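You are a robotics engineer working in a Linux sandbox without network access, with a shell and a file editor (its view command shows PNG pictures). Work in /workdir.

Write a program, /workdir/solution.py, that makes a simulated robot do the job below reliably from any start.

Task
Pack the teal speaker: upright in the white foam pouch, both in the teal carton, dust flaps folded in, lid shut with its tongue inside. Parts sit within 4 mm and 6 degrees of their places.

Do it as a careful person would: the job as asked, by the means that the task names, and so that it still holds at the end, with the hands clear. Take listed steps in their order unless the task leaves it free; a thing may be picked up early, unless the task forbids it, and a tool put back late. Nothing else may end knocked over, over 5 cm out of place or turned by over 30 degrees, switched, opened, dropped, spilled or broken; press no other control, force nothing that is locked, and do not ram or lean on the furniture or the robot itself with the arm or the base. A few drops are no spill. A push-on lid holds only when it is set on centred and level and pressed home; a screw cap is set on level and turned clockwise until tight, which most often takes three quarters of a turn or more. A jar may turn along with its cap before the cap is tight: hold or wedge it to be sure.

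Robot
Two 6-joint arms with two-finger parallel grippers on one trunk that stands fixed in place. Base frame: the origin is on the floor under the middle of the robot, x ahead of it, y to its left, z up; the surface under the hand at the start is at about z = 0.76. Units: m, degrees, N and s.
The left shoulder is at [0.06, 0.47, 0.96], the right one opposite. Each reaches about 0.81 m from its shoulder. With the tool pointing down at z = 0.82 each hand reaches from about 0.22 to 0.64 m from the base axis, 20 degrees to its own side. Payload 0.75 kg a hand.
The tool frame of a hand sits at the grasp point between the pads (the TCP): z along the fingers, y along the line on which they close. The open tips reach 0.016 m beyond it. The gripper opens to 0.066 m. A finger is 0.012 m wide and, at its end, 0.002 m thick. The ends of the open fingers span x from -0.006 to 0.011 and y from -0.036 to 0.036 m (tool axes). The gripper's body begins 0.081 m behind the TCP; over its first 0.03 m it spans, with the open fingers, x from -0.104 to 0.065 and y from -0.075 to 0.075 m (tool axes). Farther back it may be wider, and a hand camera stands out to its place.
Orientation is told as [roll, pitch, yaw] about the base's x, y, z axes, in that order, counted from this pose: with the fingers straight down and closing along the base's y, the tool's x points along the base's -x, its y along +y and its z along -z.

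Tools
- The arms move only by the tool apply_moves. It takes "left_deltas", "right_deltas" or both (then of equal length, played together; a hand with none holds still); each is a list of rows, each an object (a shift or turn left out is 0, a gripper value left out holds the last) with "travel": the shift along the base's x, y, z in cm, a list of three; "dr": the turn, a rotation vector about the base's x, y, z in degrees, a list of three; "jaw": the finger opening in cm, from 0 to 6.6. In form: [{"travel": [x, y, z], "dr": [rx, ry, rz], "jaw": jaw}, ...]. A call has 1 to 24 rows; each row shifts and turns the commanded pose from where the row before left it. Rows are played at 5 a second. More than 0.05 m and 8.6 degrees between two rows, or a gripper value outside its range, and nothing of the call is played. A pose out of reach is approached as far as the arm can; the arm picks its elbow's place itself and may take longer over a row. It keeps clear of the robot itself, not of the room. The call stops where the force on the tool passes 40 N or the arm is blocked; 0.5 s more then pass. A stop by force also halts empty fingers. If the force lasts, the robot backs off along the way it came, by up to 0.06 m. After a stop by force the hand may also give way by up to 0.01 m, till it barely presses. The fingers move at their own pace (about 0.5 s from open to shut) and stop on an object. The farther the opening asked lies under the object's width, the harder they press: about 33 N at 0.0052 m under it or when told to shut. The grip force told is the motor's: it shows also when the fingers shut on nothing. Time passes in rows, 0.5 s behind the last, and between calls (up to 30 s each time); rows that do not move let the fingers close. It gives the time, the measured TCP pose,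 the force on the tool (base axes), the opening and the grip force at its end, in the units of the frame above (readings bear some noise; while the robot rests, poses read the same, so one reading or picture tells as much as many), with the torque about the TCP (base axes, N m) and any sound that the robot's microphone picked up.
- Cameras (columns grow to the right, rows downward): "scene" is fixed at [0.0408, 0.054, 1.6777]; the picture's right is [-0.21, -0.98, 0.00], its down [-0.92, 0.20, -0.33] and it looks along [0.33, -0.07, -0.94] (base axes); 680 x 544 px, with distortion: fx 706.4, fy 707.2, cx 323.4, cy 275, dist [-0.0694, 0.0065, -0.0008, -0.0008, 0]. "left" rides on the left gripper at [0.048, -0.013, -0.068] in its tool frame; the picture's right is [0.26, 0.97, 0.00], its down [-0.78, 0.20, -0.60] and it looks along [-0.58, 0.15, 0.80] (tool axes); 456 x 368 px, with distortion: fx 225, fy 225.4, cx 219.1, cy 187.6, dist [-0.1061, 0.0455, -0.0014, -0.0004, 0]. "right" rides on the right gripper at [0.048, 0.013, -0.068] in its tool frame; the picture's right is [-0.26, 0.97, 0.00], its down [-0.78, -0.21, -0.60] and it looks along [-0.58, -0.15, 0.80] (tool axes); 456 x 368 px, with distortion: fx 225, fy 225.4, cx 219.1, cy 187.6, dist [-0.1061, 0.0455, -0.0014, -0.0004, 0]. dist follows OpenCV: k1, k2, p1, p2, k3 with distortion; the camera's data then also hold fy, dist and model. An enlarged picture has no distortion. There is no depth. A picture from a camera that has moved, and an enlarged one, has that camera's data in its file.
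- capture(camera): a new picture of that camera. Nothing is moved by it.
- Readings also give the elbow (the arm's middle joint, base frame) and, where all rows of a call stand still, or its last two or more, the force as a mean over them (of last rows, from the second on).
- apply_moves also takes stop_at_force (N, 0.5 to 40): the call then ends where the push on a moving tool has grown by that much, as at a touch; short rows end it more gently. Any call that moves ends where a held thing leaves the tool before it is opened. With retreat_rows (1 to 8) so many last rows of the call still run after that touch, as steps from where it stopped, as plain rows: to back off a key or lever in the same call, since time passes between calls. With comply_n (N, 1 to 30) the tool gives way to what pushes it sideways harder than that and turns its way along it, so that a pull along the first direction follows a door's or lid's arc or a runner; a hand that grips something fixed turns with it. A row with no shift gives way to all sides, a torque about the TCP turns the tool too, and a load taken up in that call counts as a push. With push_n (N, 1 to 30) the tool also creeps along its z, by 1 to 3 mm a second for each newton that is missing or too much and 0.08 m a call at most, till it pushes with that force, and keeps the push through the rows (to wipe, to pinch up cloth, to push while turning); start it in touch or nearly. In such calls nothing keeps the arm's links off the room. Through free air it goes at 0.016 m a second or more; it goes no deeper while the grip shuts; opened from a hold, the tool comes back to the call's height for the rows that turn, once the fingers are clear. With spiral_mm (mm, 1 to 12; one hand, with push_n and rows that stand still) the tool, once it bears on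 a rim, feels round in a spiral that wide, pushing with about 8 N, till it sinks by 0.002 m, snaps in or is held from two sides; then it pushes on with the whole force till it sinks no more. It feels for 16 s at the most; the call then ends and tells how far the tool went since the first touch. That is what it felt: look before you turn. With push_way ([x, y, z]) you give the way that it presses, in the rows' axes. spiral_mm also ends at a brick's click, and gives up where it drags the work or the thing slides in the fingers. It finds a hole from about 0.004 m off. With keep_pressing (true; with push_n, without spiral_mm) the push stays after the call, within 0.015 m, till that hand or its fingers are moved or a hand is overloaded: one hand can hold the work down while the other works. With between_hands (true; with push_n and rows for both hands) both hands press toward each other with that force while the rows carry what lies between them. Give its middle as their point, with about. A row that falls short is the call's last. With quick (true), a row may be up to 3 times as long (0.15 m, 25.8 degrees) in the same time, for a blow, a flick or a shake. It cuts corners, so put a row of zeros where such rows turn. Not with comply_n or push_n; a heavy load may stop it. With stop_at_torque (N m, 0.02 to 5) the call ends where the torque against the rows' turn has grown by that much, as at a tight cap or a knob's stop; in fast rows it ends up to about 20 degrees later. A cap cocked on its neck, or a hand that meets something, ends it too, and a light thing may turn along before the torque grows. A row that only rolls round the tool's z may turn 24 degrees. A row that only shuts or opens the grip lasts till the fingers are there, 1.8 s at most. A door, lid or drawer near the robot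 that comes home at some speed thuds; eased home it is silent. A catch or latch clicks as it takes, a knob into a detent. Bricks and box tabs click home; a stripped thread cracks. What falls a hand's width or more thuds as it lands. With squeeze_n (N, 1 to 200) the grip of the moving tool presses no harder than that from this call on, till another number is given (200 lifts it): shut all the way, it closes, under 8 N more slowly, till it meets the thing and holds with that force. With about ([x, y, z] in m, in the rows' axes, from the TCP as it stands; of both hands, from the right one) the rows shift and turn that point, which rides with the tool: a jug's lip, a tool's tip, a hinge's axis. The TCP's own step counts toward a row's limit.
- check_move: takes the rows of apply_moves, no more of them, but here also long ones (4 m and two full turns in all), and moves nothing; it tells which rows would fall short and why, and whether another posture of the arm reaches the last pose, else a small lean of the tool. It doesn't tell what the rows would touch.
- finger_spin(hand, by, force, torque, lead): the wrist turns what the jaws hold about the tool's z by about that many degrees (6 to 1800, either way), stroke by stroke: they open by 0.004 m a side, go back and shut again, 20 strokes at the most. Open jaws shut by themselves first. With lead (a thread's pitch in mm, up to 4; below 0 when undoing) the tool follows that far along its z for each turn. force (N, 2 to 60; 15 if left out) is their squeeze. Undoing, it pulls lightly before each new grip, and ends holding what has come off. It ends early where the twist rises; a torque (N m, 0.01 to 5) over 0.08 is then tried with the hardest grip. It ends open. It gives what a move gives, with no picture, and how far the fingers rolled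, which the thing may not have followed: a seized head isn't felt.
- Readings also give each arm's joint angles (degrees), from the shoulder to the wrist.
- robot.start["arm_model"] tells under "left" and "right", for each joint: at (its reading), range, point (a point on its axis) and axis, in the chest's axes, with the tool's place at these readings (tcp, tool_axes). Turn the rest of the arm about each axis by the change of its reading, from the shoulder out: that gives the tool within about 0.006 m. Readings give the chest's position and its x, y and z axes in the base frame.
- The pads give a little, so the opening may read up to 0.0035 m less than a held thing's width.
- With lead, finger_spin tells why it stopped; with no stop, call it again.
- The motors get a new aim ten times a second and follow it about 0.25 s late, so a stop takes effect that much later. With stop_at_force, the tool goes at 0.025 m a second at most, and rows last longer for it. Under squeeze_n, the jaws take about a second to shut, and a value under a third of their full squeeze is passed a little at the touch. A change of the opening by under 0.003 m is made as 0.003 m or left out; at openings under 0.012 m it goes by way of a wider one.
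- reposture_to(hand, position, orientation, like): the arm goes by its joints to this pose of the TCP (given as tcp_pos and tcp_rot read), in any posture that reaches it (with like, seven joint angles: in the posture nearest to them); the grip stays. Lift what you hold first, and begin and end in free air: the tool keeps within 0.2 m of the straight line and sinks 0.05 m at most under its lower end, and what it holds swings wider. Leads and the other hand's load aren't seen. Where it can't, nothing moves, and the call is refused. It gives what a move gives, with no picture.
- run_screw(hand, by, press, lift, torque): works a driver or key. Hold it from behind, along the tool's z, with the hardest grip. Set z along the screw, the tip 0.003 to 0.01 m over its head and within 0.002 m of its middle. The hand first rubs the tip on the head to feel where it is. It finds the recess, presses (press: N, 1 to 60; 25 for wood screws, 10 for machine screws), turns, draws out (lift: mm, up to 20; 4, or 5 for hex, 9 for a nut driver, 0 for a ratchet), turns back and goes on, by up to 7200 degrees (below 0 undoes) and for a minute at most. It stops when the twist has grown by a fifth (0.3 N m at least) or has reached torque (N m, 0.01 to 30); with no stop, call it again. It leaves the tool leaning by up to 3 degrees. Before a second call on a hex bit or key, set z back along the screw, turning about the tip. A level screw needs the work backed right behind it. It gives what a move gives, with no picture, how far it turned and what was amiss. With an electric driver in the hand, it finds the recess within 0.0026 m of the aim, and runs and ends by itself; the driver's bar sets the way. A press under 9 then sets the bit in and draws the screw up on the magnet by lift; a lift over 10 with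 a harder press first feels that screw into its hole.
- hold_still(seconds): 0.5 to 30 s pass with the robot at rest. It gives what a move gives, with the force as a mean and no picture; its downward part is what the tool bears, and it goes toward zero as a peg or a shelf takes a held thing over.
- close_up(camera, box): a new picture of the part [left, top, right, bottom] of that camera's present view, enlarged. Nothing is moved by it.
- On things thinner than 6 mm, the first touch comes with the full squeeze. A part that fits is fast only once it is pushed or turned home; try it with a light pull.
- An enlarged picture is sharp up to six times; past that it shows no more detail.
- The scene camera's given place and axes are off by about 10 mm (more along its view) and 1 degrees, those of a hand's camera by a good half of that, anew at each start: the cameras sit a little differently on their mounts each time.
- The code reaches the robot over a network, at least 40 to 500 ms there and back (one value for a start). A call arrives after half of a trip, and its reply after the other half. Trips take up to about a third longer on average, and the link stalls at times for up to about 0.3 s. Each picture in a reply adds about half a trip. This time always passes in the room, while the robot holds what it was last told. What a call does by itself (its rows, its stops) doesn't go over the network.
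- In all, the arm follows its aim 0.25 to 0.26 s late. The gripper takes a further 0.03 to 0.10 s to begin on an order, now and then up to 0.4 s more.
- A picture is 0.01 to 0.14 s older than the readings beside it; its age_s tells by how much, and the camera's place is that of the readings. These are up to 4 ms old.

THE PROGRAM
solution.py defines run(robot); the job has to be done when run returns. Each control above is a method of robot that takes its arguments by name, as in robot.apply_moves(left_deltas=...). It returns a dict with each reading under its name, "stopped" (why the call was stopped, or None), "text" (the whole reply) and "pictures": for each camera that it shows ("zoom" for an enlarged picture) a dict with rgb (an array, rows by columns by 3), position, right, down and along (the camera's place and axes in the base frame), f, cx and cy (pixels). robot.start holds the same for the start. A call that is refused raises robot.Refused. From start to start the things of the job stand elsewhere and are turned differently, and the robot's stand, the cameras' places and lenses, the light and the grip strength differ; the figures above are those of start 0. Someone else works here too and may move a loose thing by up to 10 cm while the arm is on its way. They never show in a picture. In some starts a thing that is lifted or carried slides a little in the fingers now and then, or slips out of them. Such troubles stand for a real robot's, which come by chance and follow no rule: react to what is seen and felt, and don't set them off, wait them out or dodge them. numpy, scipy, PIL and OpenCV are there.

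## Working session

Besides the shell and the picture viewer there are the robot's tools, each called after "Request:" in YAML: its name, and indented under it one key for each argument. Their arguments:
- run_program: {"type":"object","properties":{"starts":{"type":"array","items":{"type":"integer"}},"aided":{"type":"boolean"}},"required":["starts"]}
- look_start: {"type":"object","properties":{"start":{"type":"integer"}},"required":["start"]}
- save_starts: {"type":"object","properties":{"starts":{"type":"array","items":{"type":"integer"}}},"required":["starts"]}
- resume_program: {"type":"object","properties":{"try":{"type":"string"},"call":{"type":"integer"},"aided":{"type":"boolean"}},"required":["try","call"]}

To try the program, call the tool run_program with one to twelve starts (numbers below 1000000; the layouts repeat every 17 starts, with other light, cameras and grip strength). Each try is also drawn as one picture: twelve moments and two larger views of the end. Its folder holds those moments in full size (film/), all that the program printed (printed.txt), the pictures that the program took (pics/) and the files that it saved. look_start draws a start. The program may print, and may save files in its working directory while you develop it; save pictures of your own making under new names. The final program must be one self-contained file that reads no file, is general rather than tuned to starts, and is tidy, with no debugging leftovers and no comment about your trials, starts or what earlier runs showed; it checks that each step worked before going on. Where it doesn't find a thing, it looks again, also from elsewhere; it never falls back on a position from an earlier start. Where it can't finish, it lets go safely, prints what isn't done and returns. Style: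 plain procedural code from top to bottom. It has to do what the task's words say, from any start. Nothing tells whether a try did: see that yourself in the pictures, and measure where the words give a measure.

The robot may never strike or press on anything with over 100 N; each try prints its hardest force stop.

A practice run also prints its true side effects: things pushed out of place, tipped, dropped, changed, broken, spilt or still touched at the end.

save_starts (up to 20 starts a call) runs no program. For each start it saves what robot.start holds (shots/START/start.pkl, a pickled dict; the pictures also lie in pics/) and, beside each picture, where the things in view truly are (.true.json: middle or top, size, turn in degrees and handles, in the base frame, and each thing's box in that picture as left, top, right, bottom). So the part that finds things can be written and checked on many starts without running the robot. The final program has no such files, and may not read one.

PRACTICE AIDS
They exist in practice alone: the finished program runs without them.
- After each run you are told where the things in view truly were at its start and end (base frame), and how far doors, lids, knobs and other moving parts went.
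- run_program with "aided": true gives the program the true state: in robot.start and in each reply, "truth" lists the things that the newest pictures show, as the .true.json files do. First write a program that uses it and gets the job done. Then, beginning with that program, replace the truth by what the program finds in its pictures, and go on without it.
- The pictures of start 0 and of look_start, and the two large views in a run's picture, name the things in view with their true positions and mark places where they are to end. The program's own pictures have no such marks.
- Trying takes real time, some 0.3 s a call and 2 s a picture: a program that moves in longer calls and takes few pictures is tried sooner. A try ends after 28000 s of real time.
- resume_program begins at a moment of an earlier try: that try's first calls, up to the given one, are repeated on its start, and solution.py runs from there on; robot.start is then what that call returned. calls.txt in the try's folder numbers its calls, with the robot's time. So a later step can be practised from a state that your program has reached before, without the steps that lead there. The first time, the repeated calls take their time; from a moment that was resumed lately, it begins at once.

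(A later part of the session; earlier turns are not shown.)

Request:
run_program:
  starts: [73,74,75,76,77,78,79,80,81,82,83,84]
  aided: true

```text
start 73: the program ran to its end; ended at 505 s after 165 calls; force stops 0; side effects: none; picture: runs/066_start73/film.png
truly, at the start (base frame, m): teal carton middle [0.398, 0.143, 0.819], turned 32.0 degrees; white foam pouch middle [0.481, -0.149, 0.805], turned -92.0 degrees; teal speaker middle [0.348, -0.042, 0.808], turned 95.0 degrees; right teal dust flap middle [0.342, 0.106, 0.889], turned to 132.0 degrees (shut 0.0, open 90.0); tongue of the teal carton middle [0.44, 0.076, 0.926], turned to 100.0 degrees (shut 90.0, open 0.0); teal carton lid middle [0.429, 0.092, 0.899], turned to 140.1 degrees (shut 0.0, open 90.0); left teal dust flap middle [0.456, 0.177, 0.889], turned to 132.0 degrees (shut 0.0, open 90.0); volume knob middle [0.604, 0.083, 0.85], turned to 60.0 degrees (shut 0.0, open 120.0); power key middle [0.607, 0.056, 0.846], slid to -0.0 (shut 0.0, open 0.002); portable speaker middle [0.605, 0.058, 0.802], turned -86.0 degrees; left dust flap middle [0.673, 0.156, 0.894], turned to 90.0 degrees (shut 0.0, open 90.0); carrying strap middle [0.608, 0.014, 0.809], turned to -0.0 degrees (shut 0.0, open 180.0); check scale tare button middle [0.324, -0.435, 0.779], slid to -0.0 (shut 0.0, open 0.002); volume knob middle [0.613, -0.037, 0.85], turned to 60.0 degrees (shut 0.0, open 120.0); right dust flap middle [0.671, 0.268, 0.894], turned to 90.0 degrees (shut 0.0, open 90.0); tuck flap middle [0.703, 0.212, 0.952], turned to 12.0 degrees (shut 90.0, open 0.0)
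truly, at the end (base frame, m): teal carton middle [0.398, 0.143, 0.819], turned 32.0 degrees; white foam pouch middle [0.481, -0.149, 0.805], turned -92.0 degrees; teal speaker middle [0.307, -0.05, 0.786], turned 42.0 degrees; check scale tare button middle [0.324, -0.435, 0.779], slid to -0.0 (shut 0.0, open 0.002); check scale middle [0.41, -0.38, 0.769], turned -90.0 degrees; left teal dust flap middle [0.456, 0.177, 0.889], turned to 132.0 degrees (shut 0.0, open 90.0); right teal dust flap middle [0.342, 0.106, 0.889], turned to 132.0 degrees (shut 0.0, open 90.0); scrap of tape middle [0.633, 0.473, 0.76], turned -48.0 degrees
truly, parts that move: right teal dust flap turns from 0 (shut) to 90 (open) degrees: 132 at the start, 132 to 132 on the way, 132 at the end; tongue of the teal carton turns from 90 (shut) to 0 (open) degrees: 100 at the start, 100 to 100 on the way, 100 at the end; teal carton lid turns from 0 (shut) to 90 (open) degrees: 140.1 at the start, 140.1 to 140.1 on the way, 140.1 at the end; left teal dust flap turns from 0 (shut) to 90 (open) degrees: 132 at the start, 132 to 132 on the way, 132 at the end; volume knob turns from 0 (shut) to 120 (open) degrees: 60 at the start, 60 to 60 on the way, 60 at the end; power key slides from 0 (shut) to 2 (open) mm: -0 at the start, -0 to -0 on the way, -0 at the end; left dust flap turns from 0 (shut) to 90 (open) degrees: 90 at the start, 90 to 90 on the way, 90 at the end; carrying strap turns from 0 (shut) to 180 (open) degrees: -0 at the start, -0 to -0 on the way, -0 at the end
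Going on from a new look: the right arm was stopped: stopped in row 8 (right hand): the held thing left the tool; the commanded pose is now the measured one
Going on from a new look: the speaker is not in sight
Going on from a new look: the speaker is not in sight
Going on from a new look: the speaker is not in sight
Going on from a new look: the speaker is not in sight
Going on from a new look: the speaker is not in sight
Going on from a new look: the speaker is not in sight
Going on from a new look: the speaker is not in sight
Not done: the speaker is not in the pouch, the pouch is not in the carton, the carton is not shut

start 74: the program ran to its end; ended at 421 s after 198 calls; force stops 0; side effects: none; picture: runs/066_start74/film.png
truly, at the start (base frame, m): teal carton middle [0.413, 0.133, 0.819], turned 36.0 degrees; white foam pouch middle [0.498, -0.176, 0.805], turned 42.0 degrees; teal speaker middle [0.349, -0.092, 0.808], turned -30.0 degrees; right teal dust flap middle [0.359, 0.092, 0.889], turned to 132.0 degrees (shut 0.0, open 90.0); teal carton lid middle [0.448, 0.085, 0.899], turned to 140.1 degrees (shut 0.0, open 90.0); tongue of the teal carton middle [0.459, 0.069, 0.926], turned to 100.0 degrees (shut 90.0, open 0.0); left teal dust flap middle [0.468, 0.171, 0.889], turned to 132.0 degrees (shut 0.0, open 90.0); volume knob middle [0.604, -0.017, 0.85], turned to 60.0 degrees (shut 0.0, open 120.0); right dust flap middle [0.671, 0.168, 0.894], turned to 90.0 degrees (shut 0.0, open 90.0); left dust flap middle [0.673, 0.056, 0.894], turned to 90.0 degrees (shut 0.0, open 90.0); power key middle [0.607, -0.044, 0.846], slid to -0.0 (shut 0.0, open 0.002); tuck flap middle [0.703, 0.113, 0.952], turned to 12.0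 degrees (shut 90.0, open 0.0); carton lid middle [0.705, 0.113, 0.911], turned to 90.0 degrees (shut 0.0, open 90.0); portable speaker middle [0.605, -0.041, 0.802], turned -86.0 degrees; speaker carton middle [0.671, 0.112, 0.819], turned 91.0 degrees; volume knob middle [0.613, -0.137, 0.85], turned to 60.0 degrees (shut 0.0, open 120.0)
truly, at the end (base frame, m): teal carton middle [0.357, 0.136, 0.819], turned 6.0 degrees; white foam pouch middle [0.356, 0.134, 0.809], turned 5.0 degrees; teal speaker middle [0.356, 0.134, 0.816], turned 5.0 degrees; check scale tare button middle [0.324, -0.535, 0.779], slid to -0.0 (shut 0.0, open 0.002); check scale middle [0.41, -0.48, 0.769], turned -90.0 degrees; tongue of the teal carton middle [0.354, 0.168, 0.871], turned to 88.5 degrees (shut 90.0, open 0.0); teal carton lid middle [0.358, 0.134, 0.879], turned to 0.7 degrees (shut 0.0, open 90.0); right teal dust flap middle [0.319, 0.13, 0.877], turned to 0.7 degrees (shut 0.0, open 90.0); left teal dust flap middle [0.396, 0.137, 0.877], turned to 0.7 degrees (shut 0.0, open 90.0); power key middle [0.617, -0.284, 0.846], slid to -0.0 (shut 0.0, open 0.002); volume knob middle [0.615, -0.257, 0.85], turned to 60.0 degrees (shut 0.0, open 120.0)
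truly, parts that move: right teal dust flap turns from 0 (shut) to 90 (open) degrees: 132 at the start, -0 to 132.1 on the way, 0.7 at the end; teal carton lid turns from 0 (shut) to 90 (open) degrees: 140.1 at the start, -0 to 143.6 on the way, 0.7 at the end; tongue of the teal carton turns from 90 (shut) to 0 (open) degrees: 100 at the start, 16 to 110 on the way, 88.5 at the end; left teal dust flap turns from 0 (shut) to 90 (open) degrees: 132 at the start, -0 to 132 on the way, 0.7 at the end; volume knob turns from 0 (shut) to 120 (open) degrees: 60 at the start, 60 to 60 on the way, 60 at the end; right dust flap turns from 0 (shut) to 90 (open) degrees: 90 at the start, 90 to 90 on the way, 90 at the end; left dust flap turns from 0 (shut) to 90 (open) degrees: 90 at the start, 90 to 90 on the way, 90 at the end; power key slides from 0 (shut) to 2 (open) mm: -0 at the start, -0 to -0 on the way, -0 at the end
The pouch was last seen 1.9 mm from its place.
The speaker was last seen 0.4 mm from its place.
The speaker is packed and the carton is shut.

start 75: the program ran to its end; ended at 397 s after 198 calls; force stops 0; side effects: none; picture: runs/066_start75/film.png
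truly, at the start (base frame, m): teal carton middle [0.346, 0.106, 0.819], turned -17.0 degrees; white foam pouch middle [0.45, -0.015, 0.805], turned 85.0 degrees; teal speaker middle [0.278, -0.084, 0.808], turned 126.0 degrees; tongue of the teal carton middle [0.322, 0.031, 0.926], turned to 100.0 degrees (shut 90.0, open 0.0); teal carton lid middle [0.328, 0.05, 0.899], turned to 140.1 degrees (shut 0.0, open 90.0); right teal dust flap middle [0.281, 0.125, 0.889], turned to 132.0 degrees (shut 0.0, open 90.0); left teal dust flap middle [0.41, 0.084, 0.889], turned to 132.0 degrees (shut 0.0, open 90.0); power key middle [0.557, -0.044, 0.846], slid to -0.0 (shut 0.0, open 0.002); volume knob middle [0.554, -0.017, 0.85], turned to 60.0 degrees (shut 0.0, open 120.0); volume knob middle [0.563, -0.137, 0.85], turned to 60.0 degrees (shut 0.0, open 120.0); power key middle [0.562, -0.164, 0.846], slid to -0.0 (shut 0.0, open 0.002); carrying strap middle [0.558, -0.086, 0.809], turned to -0.0 degrees (shut 0.0, open 180.0); portable speaker middle [0.555, -0.042, 0.802], turned -86.0 degrees; portable speaker middle [0.56, -0.162, 0.802], turned -96.0 degrees; right dust flap middle [0.621, 0.168, 0.894], turned to 90.0 degrees (shut 0.0, open 90.0); volume knob middle [0.565, -0.257, 0.85], turned to 60.0 degrees (shut 0.0, open 120.0)
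truly, at the end (base frame, m): teal carton middle [0.346, 0.141, 0.819], turned 6.0 degrees; white foam pouch middle [0.348, 0.14, 0.809], turned -175.0 degrees; check scale tare button middle [0.274, -0.535, 0.779], slid to -0.0 (shut 0.0, open 0.002); check scale middle [0.36, -0.48, 0.769], turned -90.0 degrees; tongue of the teal carton middle [0.343, 0.174, 0.87], turned to 87.9 degrees (shut 90.0, open 0.0); power key middle [0.567, -0.284, 0.846], slid to -0.0 (shut 0.0, open 0.002); teal carton lid middle [0.346, 0.14, 0.878], turned to 0.0 degrees (shut 0.0, open 90.0); right teal dust flap middle [0.308, 0.136, 0.877], turned to 0.6 degrees (shut 0.0, open 90.0); left teal dust flap middle [0.385, 0.143, 0.877], turned to 0.6 degrees (shut 0.0, open 90.0); volume knob middle [0.565, -0.257, 0.85], turned to 60.0 degrees (shut 0.0, open 120.0); portable speaker middle [0.565, -0.282, 0.802], turned -87.0 degrees; scrap of tape middle [0.583, 0.373, 0.76], turned -48.0 degrees
truly, parts that move: tongue of the teal carton turns from 90 (shut) to 0 (open) degrees: 100 at the start, 16.5 to 110 on the way, 87.9 at the end; teal carton lid turns from 0 (shut) to 90 (open) degrees: 140.1 at the start, -0 to 143.5 on the way, 0 at the end; right teal dust flap turns from 0 (shut) to 90 (open) degrees: 132 at the start, -0 to 132 on the way, 0.6 at the end; left teal dust flap turns from 0 (shut) to 90 (open) degrees: 132 at the start, -0 to 132 on the way, 0.6 at the end; power key slides from 0 (shut) to 2 (open) mm: -0 at the start, -0 to -0 on the way, -0 at the end; volume knob turns from 0 (shut) to 120 (open) degrees: 60 at the start, 60 to 60 on the way, 60 at the end; volume knob turns from 0 (shut) to 120 (open) degrees: 60 at the start, 60 to 60 on the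 way, 60 at the end; carrying strap turns from 0 (shut) to 180 (open) degrees: -0 at the start, -0 to -0 on the way, -0 at the end
The pouch was last seen 1.7 mm from its place.
The speaker was last seen 0.5 mm from its place.
The speaker is packed and the carton is shut.

start 76: the program ran to its end; ended at 433 s after 199 calls; force stops 0; side effects: none; picture: runs/066_start76/film.png
truly, at the start (base frame, m): teal carton middle [0.42, 0.173, 0.819], turned -47.0 degrees; white foam pouch middle [0.443, -0.155, 0.805], turned -137.0 degrees; teal speaker middle [0.395, -0.016, 0.808], turned -81.0 degrees; tongue of the teal carton middle [0.362, 0.119, 0.926], turned to 100.0 degrees (shut 90.0, open 0.0); teal carton lid middle [0.376, 0.132, 0.899], turned to 140.1 degrees (shut 0.0, open 90.0); right teal dust flap middle [0.373, 0.221, 0.889], turned to 132.0 degrees (shut 0.0, open 90.0); left teal dust flap middle [0.464, 0.122, 0.889], turned to 132.0 degrees (shut 0.0, open 90.0); volume knob middle [0.554, 0.033, 0.85], turned to 60.0 degrees (shut 0.0, open 120.0); right dust flap middle [0.621, 0.218, 0.894], turned to 90.0 degrees (shut 0.0, open 90.0); left dust flap middle [0.623, 0.106, 0.894], turned to 90.0 degrees (shut 0.0, open 90.0); power key middle [0.557, 0.006, 0.846], slid to -0.0 (shut 0.0, open 0.002); tuck flap middle [0.653, 0.162, 0.952], turned to 12.0 degrees (shut 90.0, open 0.0); volume knob middle [0.563, -0.087, 0.85], turned to 60.0 degrees (shut 0.0, open 120.0); power key middle [0.562, -0.114, 0.846], slid to -0.0 (shut 0.0, open 0.002); carton lid middle [0.655, 0.162, 0.911], turned to 90.0 degrees (shut 0.0, open 90.0); portable speaker middle [0.555, 0.008, 0.802], turned -86.0 degrees
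truly, at the end (base frame, m): teal carton middle [0.354, 0.132, 0.819], turned 6.0 degrees; white foam pouch middle [0.355, 0.132, 0.809], turned 6.0 degrees; teal speaker middle [0.354, 0.133, 0.816], turned 6.0 degrees; check scale tare button middle [0.274, -0.485, 0.779], slid to -0.0 (shut 0.0, open 0.002); check scale middle [0.36, -0.43, 0.769], turned -90.0 degrees; tongue of the teal carton middle [0.35, 0.164, 0.87], turned to 87.8 degrees (shut 90.0, open 0.0); teal carton lid middle [0.354, 0.131, 0.878], turned to 0.0 degrees (shut 0.0, open 90.0); scrap of tape middle [0.583, 0.423, 0.76], turned -48.0 degrees; right teal dust flap middle [0.315, 0.126, 0.877], turned to 0.6 degrees (shut 0.0, open 90.0); left teal dust flap middle [0.392, 0.134, 0.877], turned to 0.6 degrees (shut 0.0, open 90.0); power key middle [0.567, -0.234, 0.846], slid to -0.0 (shut 0.0, open 0.002); volume knob middle [0.565, -0.207, 0.85], turned to 60.0 degrees (shut 0.0, open 120.0)
truly, parts that move: tongue of the teal carton turns from 90 (shut) to 0 (open) degrees: 100 at the start, 15.6 to 103.8 on the way, 87.8 at the end; teal carton lid turns from 0 (shut) to 90 (open) degrees: 140.1 at the start, -0 to 143.9 on the way, 0 at the end; right teal dust flap turns from 0 (shut) to 90 (open) degrees: 132 at the start, -0 to 132.1 on the way, 0.6 at the end; left teal dust flap turns from 0 (shut) to 90 (open) degrees: 132 at the start, -0 to 132.1 on the way, 0.6 at the end; volume knob turns from 0 (shut) to 120 (open) degrees: 60 at the start, 60 to 60 on the way, 60 at the end; right dust flap turns from 0 (shut) to 90 (open) degrees: 90 at the start, 90 to 90 on the way, 90 at the end; left dust flap turns from 0 (shut) to 90 (open) degrees: 90 at the start, 90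 to 90 on the way, 90 at the end; power key slides from 0 (shut) to 2 (open) mm: -0 at the start, -0 to -0 on the way, -0 at the end
The pouch was last seen 1.1 mm from its place.
The speaker was last seen 0.1 mm from its place.
The speaker is packed and the carton is shut.

start 77: the program ran to its end; ended at 456 s after 229 calls; force stops 0; side effects: none; picture: runs/066_start77/film.png
truly, at the start (base frame, m): teal carton middle [0.438, 0.075, 0.819], turned 129.0 degrees; white foam pouch middle [0.405, -0.138, 0.805], turned 91.0 degrees; teal speaker middle [0.296, -0.077, 0.808], turned -166.0 degrees; left teal dust flap middle [0.398, 0.129, 0.889], turned to 132.0 degrees (shut 0.0, open 90.0); tongue of the teal carton middle [0.5, 0.124, 0.926], turned to 100.0 degrees (shut 90.0, open 0.0); teal carton lid middle [0.485, 0.112, 0.899], turned to 140.1 degrees (shut 0.0, open 90.0); power key middle [0.562, -0.164, 0.846], slid to -0.0 (shut 0.0, open 0.002); volume knob middle [0.563, -0.137, 0.85], turned to 60.0 degrees (shut 0.0, open 120.0); volume knob middle [0.565, -0.257, 0.85], turned to 60.0 degrees (shut 0.0, open 120.0); right teal dust flap middle [0.482, 0.024, 0.889], turned to 132.0 degrees (shut 0.0, open 90.0); carrying strap middle [0.555, -0.206, 0.809], turned to -0.0 degrees (shut 0.0, open 180.0); power key middle [0.567, -0.284, 0.846], slid to -0.0 (shut 0.0, open 0.002); portable speaker middle [0.56, -0.162, 0.802], turned -96.0 degrees; power key middle [0.557, -0.044, 0.846], slid to -0.0 (shut 0.0, open 0.002); volume knob middle [0.554, -0.017, 0.85], turned to 60.0 degrees (shut 0.0, open 120.0); portable speaker middle [0.565, -0.282, 0.802], turned -87.0 degrees
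truly, at the end (base frame, m): teal carton middle [0.335, 0.125, 0.819], turned 3.0 degrees; white foam pouch middle [0.337, 0.125, 0.809], turned -177.0 degrees; teal speaker middle [0.337, 0.125, 0.816], turned 3.0 degrees; check scale tare button middle [0.274, -0.535, 0.779], slid to -0.0 (shut 0.0, open 0.002); check scale middle [0.36, -0.48, 0.769], turned -90.0 degrees; tongue of the teal carton middle [0.334, 0.158, 0.87], turned to 87.9 degrees (shut 90.0, open 0.0); power key middle [0.567, -0.284, 0.846], slid to -0.0 (shut 0.0, open 0.002); teal carton lid middle [0.336, 0.124, 0.878], turned to 0.1 degrees (shut 0.0, open 90.0); right teal dust flap middle [0.297, 0.121, 0.877], turned to 0.6 degrees (shut 0.0, open 90.0); left teal dust flap middle [0.374, 0.126, 0.877], turned to 0.6 degrees (shut 0.0, open 90.0); volume knob middle [0.565, -0.257, 0.85], turned to 60.0 degrees (shut 0.0, open 120.0); portable speaker middle [0.565, -0.282, 0.802], turned -87.0 degrees; scrap of tape middle [0.583, 0.373, 0.76], turned -48.0 degrees
truly, parts that move: left teal dust flap turns from 0 (shut) to 90 (open) degrees: 132 at the start, -0 to 132 on the way, 0.6 at the end; tongue of the teal carton turns from 90 (shut) to 0 (open) degrees: 100 at the start, 18.5 to 110 on the way, 87.9 at the end; teal carton lid turns from 0 (shut) to 90 (open) degrees: 140.1 at the start, -0 to 142.6 on the way, 0.1 at the end; power key slides from 0 (shut) to 2 (open) mm: -0 at the start, -0 to -0 on the way, -0 at the end; volume knob turns from 0 (shut) to 120 (open) degrees: 60 at the start, 60 to 60 on the way, 60 at the end; volume knob turns from 0 (shut) to 120 (open) degrees: 60 at the start, 60 to 60 on the way, 60 at the end; right teal dust flap turns from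 0 (shut) to 90 (open) degrees: 132 at the start, -0 to 132.1 on the way, 0.6 at the end; carrying strap turns from 0 (shut) to 180 (open) degrees: -0 at the start, -0 to -0 on the way, -0 at the end
Going on from a new look: the left arm was stopped: stopped in row 6 (left hand): the held thing left the tool; the commanded pose is now the measured one
The pouch was last seen 1.8 mm from its place.
The speaker was last seen 0.7 mm from its place.
The speaker is packed and the carton is shut.

start 78: the program ran to its end; ended at 492 s after 192 calls; force stops 0; side effects: none; picture: runs/066_start78/film.png
truly, at the start (base frame, m): teal carton middle [0.384, 0.16, 0.819], turned 148.0 degrees; white foam pouch middle [0.464, -0.063, 0.805], turned -117.0 degrees; teal speaker middle [0.34, -0.131, 0.808], turned -51.0 degrees; tongue of the teal carton middle [0.426, 0.228, 0.926], turned to 100.0 degrees (shut 90.0, open 0.0); teal carton lid middle [0.416, 0.211, 0.899], turned to 140.1 degrees (shut 0.0, open 90.0); left teal dust flap middle [0.328, 0.197, 0.889], turned to 132.0 degrees (shut 0.0, open 90.0); right teal dust flap middle [0.442, 0.126, 0.889], turned to 132.0 degrees (shut 0.0, open 90.0); volume knob middle [0.604, 0.083, 0.85], turned to 60.0 degrees (shut 0.0, open 120.0); power key middle [0.607, 0.056, 0.846], slid to -0.0 (shut 0.0, open 0.002); left dust flap middle [0.673, 0.156, 0.894], turned to 90.0 degrees (shut 0.0, open 90.0); right dust flap middle [0.671, 0.268, 0.894], turned to 90.0 degrees (shut 0.0, open 90.0); tuck flap middle [0.703, 0.213, 0.952], turned to 12.0 degrees (shut 90.0, open 0.0); portable speaker middle [0.605, 0.059, 0.802], turned -86.0 degrees; carton lid middle [0.705, 0.213,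 0.911], turned to 90.0 degrees (shut 0.0, open 90.0); carrying strap middle [0.608, 0.014, 0.809], turned to -0.0 degrees (shut 0.0, open 180.0); speaker carton middle [0.671, 0.212, 0.819], turned 91.0 degrees
truly, at the end (base frame, m): teal carton middle [0.343, 0.131, 0.819], turned 4.0 degrees; white foam pouch middle [0.343, 0.13, 0.809], turned 4.0 degrees; check scale tare button middle [0.324, -0.435, 0.779], slid to -0.0 (shut 0.0, open 0.002); check scale middle [0.41, -0.38, 0.769], turned -90.0 degrees; tongue of the teal carton middle [0.34, 0.164, 0.87], turned to 87.8 degrees (shut 90.0, open 0.0); teal carton lid middle [0.343, 0.13, 0.878], turned to 0.0 degrees (shut 0.0, open 90.0); right teal dust flap middle [0.304, 0.127, 0.877], turned to 0.6 degrees (shut 0.0, open 90.0); left teal dust flap middle [0.381, 0.132, 0.877], turned to 0.6 degrees (shut 0.0, open 90.0)
truly, parts that move: tongue of the teal carton turns from 90 (shut) to 0 (open) degrees: 100 at the start, 17.2 to 102 on the way, 87.8 at the end; teal carton lid turns from 0 (shut) to 90 (open) degrees: 140.1 at the start, -0 to 143.8 on the way, 0 at the end; left teal dust flap turns from 0 (shut) to 90 (open) degrees: 132 at the start, -0 to 132.1 on the way, 0.6 at the end; right teal dust flap turns from 0 (shut) to 90 (open) degrees: 132 at the start, -0 to 132.1 on the way, 0.6 at the end; volume knob turns from 0 (shut) to 120 (open) degrees: 60 at the start, 60 to 60 on the way, 60 at the end; power key slides from 0 (shut) to 2 (open) mm: -0 at the start, -0 to -0 on the way, -0 at the end; left dust flap turns from 0 (shut) to 90 (open) degrees: 90 at the start, 90 to 90 on the way, 90 at the end; right dust flap turns from 0 (shut) to 90 (open) degrees: 90 at the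 start, 90 to 90 on the way, 90 at the end
The pouch was last seen 0.9 mm from its place.
The speaker was last seen 2.6 mm from its place.
The speaker is packed and the carton is shut.

start 79: the program ran to its end; ended at 464 s after 196 calls; force stops 0; side effects: none; picture: runs/066_start79/film.png
truly, at the start (base frame, m): teal carton middle [0.426, 0.09, 0.819], turned -166.0 degrees; white foam pouch middle [0.447, -0.029, 0.805], turned 14.0 degrees; teal speaker middle [0.293, -0.138, 0.808], turned 122.0 degrees; tongue of the teal carton middle [0.408, 0.167, 0.926], turned to 100.0 degrees (shut 90.0, open 0.0); left teal dust flap middle [0.361, 0.076, 0.889], turned to 132.0 degrees (shut 0.0, open 90.0); teal carton lid middle [0.412, 0.148, 0.899], turned to 140.1 degrees (shut 0.0, open 90.0); right teal dust flap middle [0.491, 0.108, 0.889], turned to 132.0 degrees (shut 0.0, open 90.0); volume knob middle [0.565, -0.207, 0.85], turned to 60.0 degrees (shut 0.0, open 120.0); power key middle [0.562, -0.114, 0.846], slid to -0.0 (shut 0.0, open 0.002); volume knob middle [0.563, -0.087, 0.85], turned to 60.0 degrees (shut 0.0, open 120.0); power key middle [0.567, -0.234, 0.846], slid to -0.0 (shut 0.0, open 0.002); carrying strap middle [0.555, -0.156, 0.809], turned to -0.0 degrees (shut 0.0, open 180.0); portable speaker middle [0.56, -0.111, 0.802], turned -96.0 degrees; portable speaker middle [0.565, -0.231, 0.802], turned -87.0 degrees; power key middle [0.557, 0.006, 0.846], slid to -0.0 (shut 0.0, open 0.002); carrying strap middle [0.558, -0.036, 0.809], turned to -0.0 degrees (shut 0.0, open 180.0)
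truly, at the end (base frame, m): teal carton middle [0.349, 0.134, 0.819], turned 6.0 degrees; white foam pouch middle [0.348, 0.135, 0.809], turned 6.0 degrees; teal speaker middle [0.348, 0.135, 0.816], turned 6.0 degrees; check scale tare button middle [0.274, -0.485, 0.779], slid to -0.0 (shut 0.0, open 0.002); check scale middle [0.36, -0.43, 0.769], turned -90.0 degrees; tongue of the teal carton middle [0.346, 0.166, 0.873], turned to 89.5 degrees (shut 90.0, open 0.0); teal carton lid middle [0.349, 0.132, 0.879], turned to 1.8 degrees (shut 0.0, open 90.0); right teal dust flap middle [0.311, 0.128, 0.877], turned to 0.9 degrees (shut 0.0, open 90.0); scrap of tape middle [0.583, 0.423, 0.76], turned -48.0 degrees; left teal dust flap middle [0.387, 0.136, 0.877], turned to 0.9 degrees (shut 0.0, open 90.0); power key middle [0.567, -0.234, 0.846], slid to -0.0 (shut 0.0, open 0.002); volume knob middle [0.565, -0.207, 0.85], turned to 60.0 degrees (shut 0.0, open 120.0)
truly, parts that move: tongue of the teal carton turns from 90 (shut) to 0 (open) degrees: 100 at the start, 17.2 to 110 on the way, 89.5 at the end; left teal dust flap turns from 0 (shut) to 90 (open) degrees: 132 at the start, -0 to 132.1 on the way, 0.9 at the end; teal carton lid turns from 0 (shut) to 90 (open) degrees: 140.1 at the start, -0 to 146.7 on the way, 1.8 at the end; right teal dust flap turns from 0 (shut) to 90 (open) degrees: 132 at the start, -0 to 132.2 on the way, 0.9 at the end; volume knob turns from 0 (shut) to 120 (open) degrees: 60 at the start, 60 to 60 on the way, 60 at the end; power key slides from 0 (shut) to 2 (open) mm: -0 at the start, -0 to -0 on the way, -0 at the end; volume knob turns from 0 (shut) to 120 (open) degrees: 60 at the start, 60 to 60 on the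 way, 60 at the end; carrying strap turns from 0 (shut) to 180 (open) degrees: -0 at the start, -0 to -0 on the way, -0 at the end
The pouch was last seen 1.3 mm from its place.
The speaker was last seen 0.5 mm from its place.
The speaker is packed and the carton is shut.

start 80: the program ran to its end; ended at 411 s after 190 calls; force stops 0; side effects: none; picture: runs/066_start80/film.png
truly, at the start (base frame, m): teal carton middle [0.428, 0.175, 0.819], turned 22.0 degrees; white foam pouch middle [0.323, 0.024, 0.805], turned -114.0 degrees; teal speaker middle [0.308, -0.187, 0.808], turned 155.0 degrees; right teal dust flap middle [0.366, 0.149, 0.889], turned to 132.0 degrees (shut 0.0, open 90.0); tongue of the teal carton middle [0.457, 0.101, 0.926], turned to 100.0 degrees (shut 90.0, open 0.0); teal carton lid middle [0.45, 0.12, 0.899], turned to 140.1 degrees (shut 0.0, open 90.0); power key middle [0.562, -0.114, 0.846], slid to -0.0 (shut 0.0, open 0.002); volume knob middle [0.563, -0.087, 0.85], turned to 60.0 degrees (shut 0.0, open 120.0); left teal dust flap middle [0.491, 0.198, 0.889], turned to 132.0 degrees (shut 0.0, open 90.0); volume knob middle [0.565, -0.207, 0.85], turned to 60.0 degrees (shut 0.0, open 120.0); carrying strap middle [0.555, -0.156, 0.809], turned to -0.0 degrees (shut 0.0, open 180.0); power key middle [0.557, 0.006, 0.846], slid to -0.0 (shut 0.0, open 0.002); portable speaker middle [0.56, -0.111, 0.802], turned -96.0 degrees; power key middle [0.567, -0.234, 0.846], slid to -0.0 (shut 0.0, open 0.002); carrying strap middle [0.558, -0.036, 0.809], turned to -0.0 degrees (shut 0.0, open 180.0); volume knob middle [0.554, 0.033, 0.85], turned to 60.0 degrees (shut 0.0, open 120.0)
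truly, at the end (base frame, m): teal carton middle [0.357, 0.141, 0.819], turned 6.0 degrees; white foam pouch middle [0.357, 0.142, 0.809], turned 6.0 degrees; check scale tare button middle [0.274, -0.485, 0.779], slid to -0.0 (shut 0.0, open 0.002); check scale middle [0.36, -0.43, 0.769], turned -90.0 degrees; tongue of the teal carton middle [0.354, 0.173, 0.87], turned to 87.8 degrees (shut 90.0, open 0.0); teal carton lid middle [0.357, 0.139, 0.878], turned to 0.0 degrees (shut 0.0, open 90.0); right teal dust flap middle [0.319, 0.135, 0.877], turned to 0.6 degrees (shut 0.0, open 90.0); left teal dust flap middle [0.395, 0.143, 0.877], turned to 0.6 degrees (shut 0.0, open 90.0); scrap of tape middle [0.583, 0.423, 0.76], turned -48.0 degrees; power key middle [0.567, -0.234, 0.846], slid to -0.0 (shut 0.0, open 0.002); volume knob middle [0.565, -0.207, 0.85], turned to 60.0 degrees (shut 0.0, open 120.0); portable speaker middle [0.565, -0.231, 0.802], turned -87.0 degrees
truly, parts that move: right teal dust flap turns from 0 (shut) to 90 (open) degrees: 132 at the start, -0 to 132.1 on the way, 0.6 at the end; tongue of the teal carton turns from 90 (shut) to 0 (open) degrees: 100 at the start, 15.6 to 100 on the way, 87.8 at the end; teal carton lid turns from 0 (shut) to 90 (open) degrees: 140.1 at the start, -0 to 143.4 on the way, 0 at the end; power key slides from 0 (shut) to 2 (open) mm: -0 at the start, -0 to -0 on the way, -0 at the end; volume knob turns from 0 (shut) to 120 (open) degrees: 60 at the start, 60 to 60 on the way, 60 at the end; left teal dust flap turns from 0 (shut) to 90 (open) degrees: 132 at the start, -0 to 132 on the way, 0.6 at the end; volume knob turns from 0 (shut) to 120 (open) degrees: 60 at the start, 60 to 60 on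 the way, 60 at the end; carrying strap turns from 0 (shut) to 180 (open) degrees: -0 at the start, -0 to -0 on the way, -0 at the end
The pouch was last seen 0.2 mm from its place.
The speaker was last seen 1.0 mm from its place.
The speaker is packed and the carton is shut.

start 81: the program ran to its end; ended at 527 s after 235 calls; force stops 0; side effects: none; picture: runs/066_start81/film.png
truly, at the start (base frame, m): teal carton middle [0.477, 0.134, 0.819], turned 161.0 degrees; white foam pouch middle [0.449, -0.034, 0.805], turned 101.0 degrees; teal speaker middle [0.426, -0.157, 0.808], turned -71.0 degrees; left teal dust flap middle [0.414, 0.158, 0.889], turned to 132.0 degrees (shut 0.0, open 90.0); tongue of the teal carton middle [0.503, 0.209, 0.926], turned to 100.0 degrees (shut 90.0, open 0.0); teal carton lid middle [0.497, 0.191, 0.899], turned to 140.1 degrees (shut 0.0, open 90.0); right teal dust flap middle [0.541, 0.114, 0.889], turned to 132.0 degrees (shut 0.0, open 90.0); power key middle [0.662, -0.114, 0.846], slid to -0.0 (shut 0.0, open 0.002); volume knob middle [0.663, -0.087, 0.85], turned to 60.0 degrees (shut 0.0, open 120.0); volume knob middle [0.665, -0.207, 0.85], turned to 60.0 degrees (shut 0.0, open 120.0); carrying strap middle [0.655, -0.156, 0.809], turned to -0.0 degrees (shut 0.0, open 180.0); power key middle [0.667, -0.234, 0.846], slid to -0.0 (shut 0.0, open 0.002); portable speaker middle [0.66, -0.112, 0.802], turned -96.0 degrees; power key middle [0.657, 0.006, 0.846], slid to -0.0 (shut 0.0, open 0.002); check scale middle [0.46, -0.43, 0.769], turned -90.0 degrees; volume knob middle [0.654, 0.033, 0.85], turned to 60.0 degrees (shut 0.0, open 120.0)
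truly, at the end (base frame, m): teal carton middle [0.392, 0.139, 0.819], turned 5.0 degrees; white foam pouch middle [0.393, 0.138, 0.809], turned 5.0 degrees; teal speaker middle [0.392, 0.138, 0.816], turned -174.0 degrees; check scale tare button middle [0.374, -0.485, 0.779], slid to -0.0 (shut 0.0, open 0.002); check scale middle [0.46, -0.43, 0.769], turned -90.0 degrees; tongue of the teal carton middle [0.389, 0.171, 0.87], turned to 87.8 degrees (shut 90.0, open 0.0); right teal dust flap middle [0.354, 0.134, 0.877], turned to 0.6 degrees (shut 0.0, open 90.0); teal carton lid middle [0.392, 0.138, 0.878], turned to 0.0 degrees (shut 0.0, open 90.0); left teal dust flap middle [0.43, 0.14, 0.877], turned to 0.6 degrees (shut 0.0, open 90.0)
truly, parts that move: left teal dust flap turns from 0 (shut) to 90 (open) degrees: 132 at the start, -0 to 132.1 on the way, 0.6 at the end; tongue of the teal carton turns from 90 (shut) to 0 (open) degrees: 100 at the start, 0.4 to 100.1 on the way, 87.8 at the end; teal carton lid turns from 0 (shut) to 90 (open) degrees: 140.1 at the start, -0 to 144.5 on the way, 0 at the end; right teal dust flap turns from 0 (shut) to 90 (open) degrees: 132 at the start, -0 to 132.1 on the way, 0.6 at the end; power key slides from 0 (shut) to 2 (open) mm: -0 at the start, -0 to -0 on the way, -0 at the end; volume knob turns from 0 (shut) to 120 (open) degrees: 60 at the start, 60 to 60 on the way, 60 at the end; volume knob turns from 0 (shut) to 120 (open) degrees: 60 at the start, 60 to 60 on the way, 60 at the end; carrying strap turns from 0 (shut) to 180 (open) degrees: -0 at the start, -0 to -0 on the way, -0 at the end
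Going on from a new look: the speaker is not where it was seen before
The pouch was last seen 1.2 mm from its place.
The speaker was last seen 0.7 mm from its place.
The speaker is packed and the carton is shut.

start 82: the program ran to its end; ended at 451 s after 204 calls; force stops 0; side effects: none; picture: runs/066_start82/film.png
truly, at the start (base frame, m): teal carton middle [0.411, 0.157, 0.819], turned 137.0 degrees; white foam pouch middle [0.357, -0.178, 0.805], turned -40.0 degrees; teal speaker middle [0.408, 0.031, 0.808], turned -144.0 degrees; left teal dust flap middle [0.363, 0.204, 0.889], turned to 132.0 degrees (shut 0.0, open 90.0); teal carton lid middle [0.452, 0.201, 0.899], turned to 140.1 degrees (shut 0.0, open 90.0); tongue of the teal carton middle [0.465, 0.215, 0.926], turned to 100.0 degrees (shut 90.0, open 0.0); right teal dust flap middle [0.461, 0.113, 0.889], turned to 132.0 degrees (shut 0.0, open 90.0); volume knob middle [0.604, 0.083, 0.85], turned to 60.0 degrees (shut 0.0, open 120.0); power key middle [0.607, 0.056, 0.846], slid to -0.0 (shut 0.0, open 0.002); portable speaker middle [0.605, 0.059, 0.802], turned -86.0 degrees; left dust flap middle [0.673, 0.156, 0.894], turned to 90.0 degrees (shut 0.0, open 90.0); carrying strap middle [0.608, 0.014, 0.809], turned to -0.0 degrees (shut 0.0, open 180.0); volume knob middle [0.613, -0.037, 0.85], turned to 60.0 degrees (shut 0.0, open 120.0); right dust flap middle [0.671, 0.268, 0.894], turned to 90.0 degrees (shut 0.0, open 90.0); tuck flap middle [0.703, 0.213, 0.952], turned to 12.0 degrees (shut 90.0, open 0.0); power key middle [0.612, -0.064, 0.846], slid to -0.0 (shut 0.0, open 0.002)
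truly, at the end (base frame, m): teal carton middle [0.354, 0.132, 0.819], turned 3.0 degrees; teal speaker middle [0.354, 0.133, 0.816], turned 2.0 degrees; check scale tare button middle [0.324, -0.435, 0.779], slid to -0.0 (shut 0.0, open 0.002); check scale middle [0.41, -0.38, 0.769], turned -90.0 degrees; tongue of the teal carton middle [0.353, 0.165, 0.87], turned to 87.8 degrees (shut 90.0, open 0.0); teal carton lid middle [0.354, 0.131, 0.878], turned to 0.0 degrees (shut 0.0, open 90.0); right teal dust flap middle [0.316, 0.128, 0.877], turned to 0.6 degrees (shut 0.0, open 90.0); left teal dust flap middle [0.393, 0.132, 0.877], turned to 0.6 degrees (shut 0.0, open 90.0)
truly, parts that move: left teal dust flap turns from 0 (shut) to 90 (open) degrees: 132 at the start, -0 to 132.1 on the way, 0.6 at the end; teal carton lid turns from 0 (shut) to 90 (open) degrees: 140.1 at the start, -0 to 143.6 on the way, 0 at the end; tongue of the teal carton turns from 90 (shut) to 0 (open) degrees: 100 at the start, 17.3 to 107.1 on the way, 87.8 at the end; right teal dust flap turns from 0 (shut) to 90 (open) degrees: 132 at the start, -0 to 132.1 on the way, 0.6 at the end; volume knob turns from 0 (shut) to 120 (open) degrees: 60 at the start, 60 to 60 on the way, 60 at the end; power key slides from 0 (shut) to 2 (open) mm: -0 at the start, -0 to -0 on the way, -0 at the end; left dust flap turns from 0 (shut) to 90 (open) degrees: 90 at the start, 90 to 90 on the way, 90 at the end; carrying strap turns from 0 (shut) to 180 (open) degrees: -0 at the start, -0 to -0 on the way, -0 at the end
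Going on from a new look: the speaker is not where it was seen before
Going on from a new look: the left arm was stopped: stopped in row 4 (left hand): the held thing left the tool; the commanded pose is now the measured one
The pouch was last seen 0.9 mm from its place.
The speaker was last seen 1.0 mm from its place.
The speaker is packed and the carton is shut.

start 83: the program ran to its end; ended at 429 s after 194 calls; force stops 0; side effects: none; picture: runs/066_start83/film.png
truly, at the start (base frame, m): teal carton middle [0.471, 0.104, 0.819], turned -85.0 degrees; white foam pouch middle [0.407, -0.079, 0.805], turned 153.0 degrees; teal speaker middle [0.516, -0.052, 0.808], turned 100.0 degrees; tongue of the teal carton middle [0.392, 0.098, 0.926], turned to 100.0 degrees (shut 90.0, open 0.0); teal carton lid middle [0.412, 0.1, 0.899], turned to 140.1 degrees (shut 0.0, open 90.0); right teal dust flap middle [0.464, 0.171, 0.889], turned to 132.0 degrees (shut 0.0, open 90.0); left teal dust flap middle [0.475, 0.037, 0.889], turned to 132.0 degrees (shut 0.0, open 90.0); volume knob middle [0.615, -0.157, 0.85], turned to 60.0 degrees (shut 0.0, open 120.0); power key middle [0.617, -0.184, 0.846], slid to -0.0 (shut 0.0, open 0.002); power key middle [0.612, -0.064, 0.846], slid to -0.0 (shut 0.0, open 0.002); check scale middle [0.41, -0.38, 0.769], turned -90.0 degrees; carrying strap middle [0.605, -0.106, 0.809], turned to -0.0 degrees (shut 0.0, open 180.0); volume knob middle [0.613, -0.037, 0.85], turned to 60.0 degrees (shut 0.0, open 120.0); volume knob middle [0.604, 0.083, 0.85], turned to 60.0 degrees (shut 0.0, open 120.0); portable speaker middle [0.615, -0.182, 0.802], turned -87.0 degrees; portable speaker middle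 [0.61, -0.062, 0.802], turned -96.0 degrees
truly, at the end (base frame, m): teal carton middle [0.345, 0.139, 0.819], turned 5.0 degrees; white foam pouch middle [0.345, 0.139, 0.809], turned -175.0 degrees; check scale tare button middle [0.324, -0.435, 0.779], slid to -0.0 (shut 0.0, open 0.002); check scale middle [0.41, -0.38, 0.769], turned -90.0 degrees; tongue of the teal carton middle [0.342, 0.171, 0.87], turned to 87.8 degrees (shut 90.0, open 0.0); teal carton lid middle [0.345, 0.137, 0.878], turned to 0.0 degrees (shut 0.0, open 90.0); right teal dust flap middle [0.306, 0.134, 0.877], turned to 0.6 degrees (shut 0.0, open 90.0)
truly, parts that move: tongue of the teal carton turns from 90 (shut) to 0 (open) degrees: 100 at the start, 16.6 to 100.4 on the way, 87.8 at the end; teal carton lid turns from 0 (shut) to 90 (open) degrees: 140.1 at the start, -0 to 143.9 on the way, 0 at the end; right teal dust flap turns from 0 (shut) to 90 (open) degrees: 132 at the start, -0 to 132.1 on the way, 0.6 at the end; left teal dust flap turns from 0 (shut) to 90 (open) degrees: 132 at the start, -0 to 132 on the way, 0.6 at the end; volume knob turns from 0 (shut) to 120 (open) degrees: 60 at the start, 60 to 60 on the way, 60 at the end; power key slides from 0 (shut) to 2 (open) mm: -0 at the start, -0 to -0 on the way, -0 at the end; carrying strap turns from 0 (shut) to 180 (open) degrees: -0 at the start, -0 to -0 on the way, -0 at the end; volume knob turns from 0 (shut) to 120 (open) degrees: 60 at the start, 60 to 60 on the way, 60 at the end
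The pouch was last seen 1.0 mm from its place.
The speaker was last seen 1.1 mm from its place.
The speaker is packed and the carton is shut.

start 84: the program ran to its end; ended at 428 s after 208 calls; force stops 0; side effects: none; picture: runs/066_start84/film.png
truly, at the start (base frame, m): teal carton middle [0.432, 0.155, 0.819], turned 1.0 degrees; white foam pouch middle [0.397, 0.02, 0.805], turned -67.0 degrees; teal speaker middle [0.314, -0.168, 0.808], turned -16.0 degrees; right teal dust flap middle [0.364, 0.152, 0.889], turned to 132.0 degrees (shut 0.0, open 90.0); tongue of the teal carton middle [0.433, 0.076, 0.926], turned to 100.0 degrees (shut 90.0, open 0.0); teal carton lid middle [0.433, 0.096, 0.899], turned to 140.1 degrees (shut 0.0, open 90.0); volume knob middle [0.563, -0.087, 0.85], turned to 60.0 degrees (shut 0.0, open 120.0); power key middle [0.562, -0.114, 0.846], slid to -0.0 (shut 0.0, open 0.002); left teal dust flap middle [0.499, 0.155, 0.889], turned to 132.0 degrees (shut 0.0, open 90.0); volume knob middle [0.565, -0.207, 0.85], turned to 60.0 degrees (shut 0.0, open 120.0); power key middle [0.557, 0.006, 0.846], slid to -0.0 (shut 0.0, open 0.002); carrying strap middle [0.555, -0.156, 0.809], turned to -0.0 degrees (shut 0.0, open 180.0); power key middle [0.567, -0.234, 0.846], slid to -0.0 (shut 0.0, open 0.002); portable speaker middle [0.56, -0.111, 0.802], turned -96.0 degrees; volume knob middle [0.554, 0.033, 0.85], turned to 60.0 degrees (shut 0.0, open 120.0); carrying strap middle [0.558, -0.036, 0.809], turned to -0.0 degrees (shut 0.0, open 180.0)
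truly, at the end (base frame, m): teal carton middle [0.36, 0.133, 0.819], turned 5.0 degrees; white foam pouch middle [0.36, 0.133, 0.809], turned -176.0 degrees; teal speaker middle [0.358, 0.132, 0.816], turned 4.0 degrees; check scale tare button middle [0.274, -0.485, 0.779], slid to -0.0 (shut 0.0, open 0.002); check scale middle [0.36, -0.43, 0.769], turned -90.0 degrees; tongue of the teal carton middle [0.357, 0.166, 0.87], turned to 87.8 degrees (shut 90.0, open 0.0); scrap of tape middle [0.583, 0.423, 0.76], turned -48.0 degrees; teal carton lid middle [0.361, 0.132, 0.878], turned to 0.0 degrees (shut 0.0, open 90.0); right teal dust flap middle [0.322, 0.128, 0.877], turned to 0.6 degrees (shut 0.0, open 90.0); left teal dust flap middle [0.399, 0.135, 0.877], turned to 0.6 degrees (shut 0.0, open 90.0); carrying strap middle [0.567, -0.276, 0.809], turned to -0.0 degrees (shut 0.0, open 180.0); power key middle [0.567, -0.234, 0.846], slid to -0.0 (shut 0.0, open 0.002); volume knob middle [0.565, -0.207, 0.85], turned to 60.0 degrees (shut 0.0, open 120.0)
truly, parts that move: right teal dust flap turns from 0 (shut) to 90 (open) degrees: 132 at the start, -0 to 132.2 on the way, 0.6 at the end; tongue of the teal carton turns from 90 (shut) to 0 (open) degrees: 100 at the start, 15 to 100 on the way, 87.8 at the end; teal carton lid turns from 0 (shut) to 90 (open) degrees: 140.1 at the start, -0 to 146 on the way, 0 at the end; volume knob turns from 0 (shut) to 120 (open) degrees: 60 at the start, 60 to 60 on the way, 60 at the end; power key slides from 0 (shut) to 2 (open) mm: -0 at the start, -0 to -0 on the way, -0 at the end; left teal dust flap turns from 0 (shut) to 90 (open) degrees: 132 at the start, -0 to 132.1 on the way, 0.6 at the end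; volume knob turns from 0 (shut) to 120 (open) degrees: 60 at the start, 60 to 60 on the way, 60 at the end; carrying strap turns from 0 (shut) to 180 (open) degrees: -0 at the start, -0 to -0 on the way, -0 at the end
The pouch was last seen 0.6 mm from its place.
The speaker was last seen 2.0 mm from its place.
The speaker is packed and the carton is shut.
```

```bash
cd /workdir && cp main.py dev/main_066.py && python dev/lid_an.py 066 && python dev/sum.py 066_start73 | head -40
```

```text
run | first y z | nudges | seen lid, y, z, tongue | true lid tongue | n seen-lid y lid tongue | final seen
066/79   35.2 121.7 | 1 | 21.2 31.9 122.3  98.8 | 20.6  97.8 | 1  8.4 31.9  8.2 110.0 |  1.8  3.2
066/75   34.6 121.0 | 1 | 19.3 32.6 122.1  99.5 | 19.1  97.9 | 1  8.1 32.4  7.2 110.0 |  0.0  1.1
066/77   35.5 121.3 | 1 | 22.1 32.9 121.3  98.7 | 22.0  96.5 | 1  8.7 32.6  8.4 110.0 |  0.1  1.1
066/82   34.7 122.4 | 1 | 22.5 33.2 122.4  99.7 | 22.3  92.0 | 1  8.0 32.5  7.2 107.1 |  0.0  1.3
066/74   34.4 121.9 | 1 | 21.9 33.3 121.8  99.0 | 21.7  96.9 | 1  7.7 33.5  6.9 110.0 |  0.7  1.8
066/83   34.7 121.9 | 1 | 19.8 33.5 122.0  78.6 | 19.9  93.8 | 1  7.9 33.2  7.6 100.4 |  0.0  0.9
066/76   33.6 122.3 | 0 | 20.7 33.6 122.3  79.0 | 20.5  94.1 | 1  7.9 33.2  7.2 103.8 |  0.0  1.3
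066/78   33.7 122.5 | 0 | 21.0 33.7 122.5 100.0 | 20.9  92.3 | 1  8.2 33.1  7.5 102.0 |  0.0  1.2
066/80   33.8 123.0 | 0 | 18.5 33.8 123.0  82.1 | 18.3  95.3 | 2 13.1 33.4 13.0  93.5 |  0.0  1.3
066/81   34.1 121.4 | 0 | 19.7 34.1 121.4 100.0 | 19.8  90.1 | 2 13.4 33.3 13.0  92.9 | 21.6 24.2
066/84   34.1 122.1 | 0 | 21.4 34.1 122.1 100.0 | 21.1  89.7 | 1  7.7 33.3  6.6  94.0 |  0.0  1.3
# 066_start73 19:spe>pouch r p10 @55 | 32:FAIL the right arm was stopped: stopped in row 8 (right hand): the held thi | noseat | 53:FAIL the speaker is not in sight | noseat | 71:FAIL the speaker is not in sight | noseat | 89:FAIL the speaker is not in sight | noseat | 107:FAIL the speaker is not in sight | noseat | 125:FAIL the speaker is not in sight | noseat | 143:FAIL the speaker is not in sight | noseat | 161:FAIL the speaker is not in sight || IN  
```

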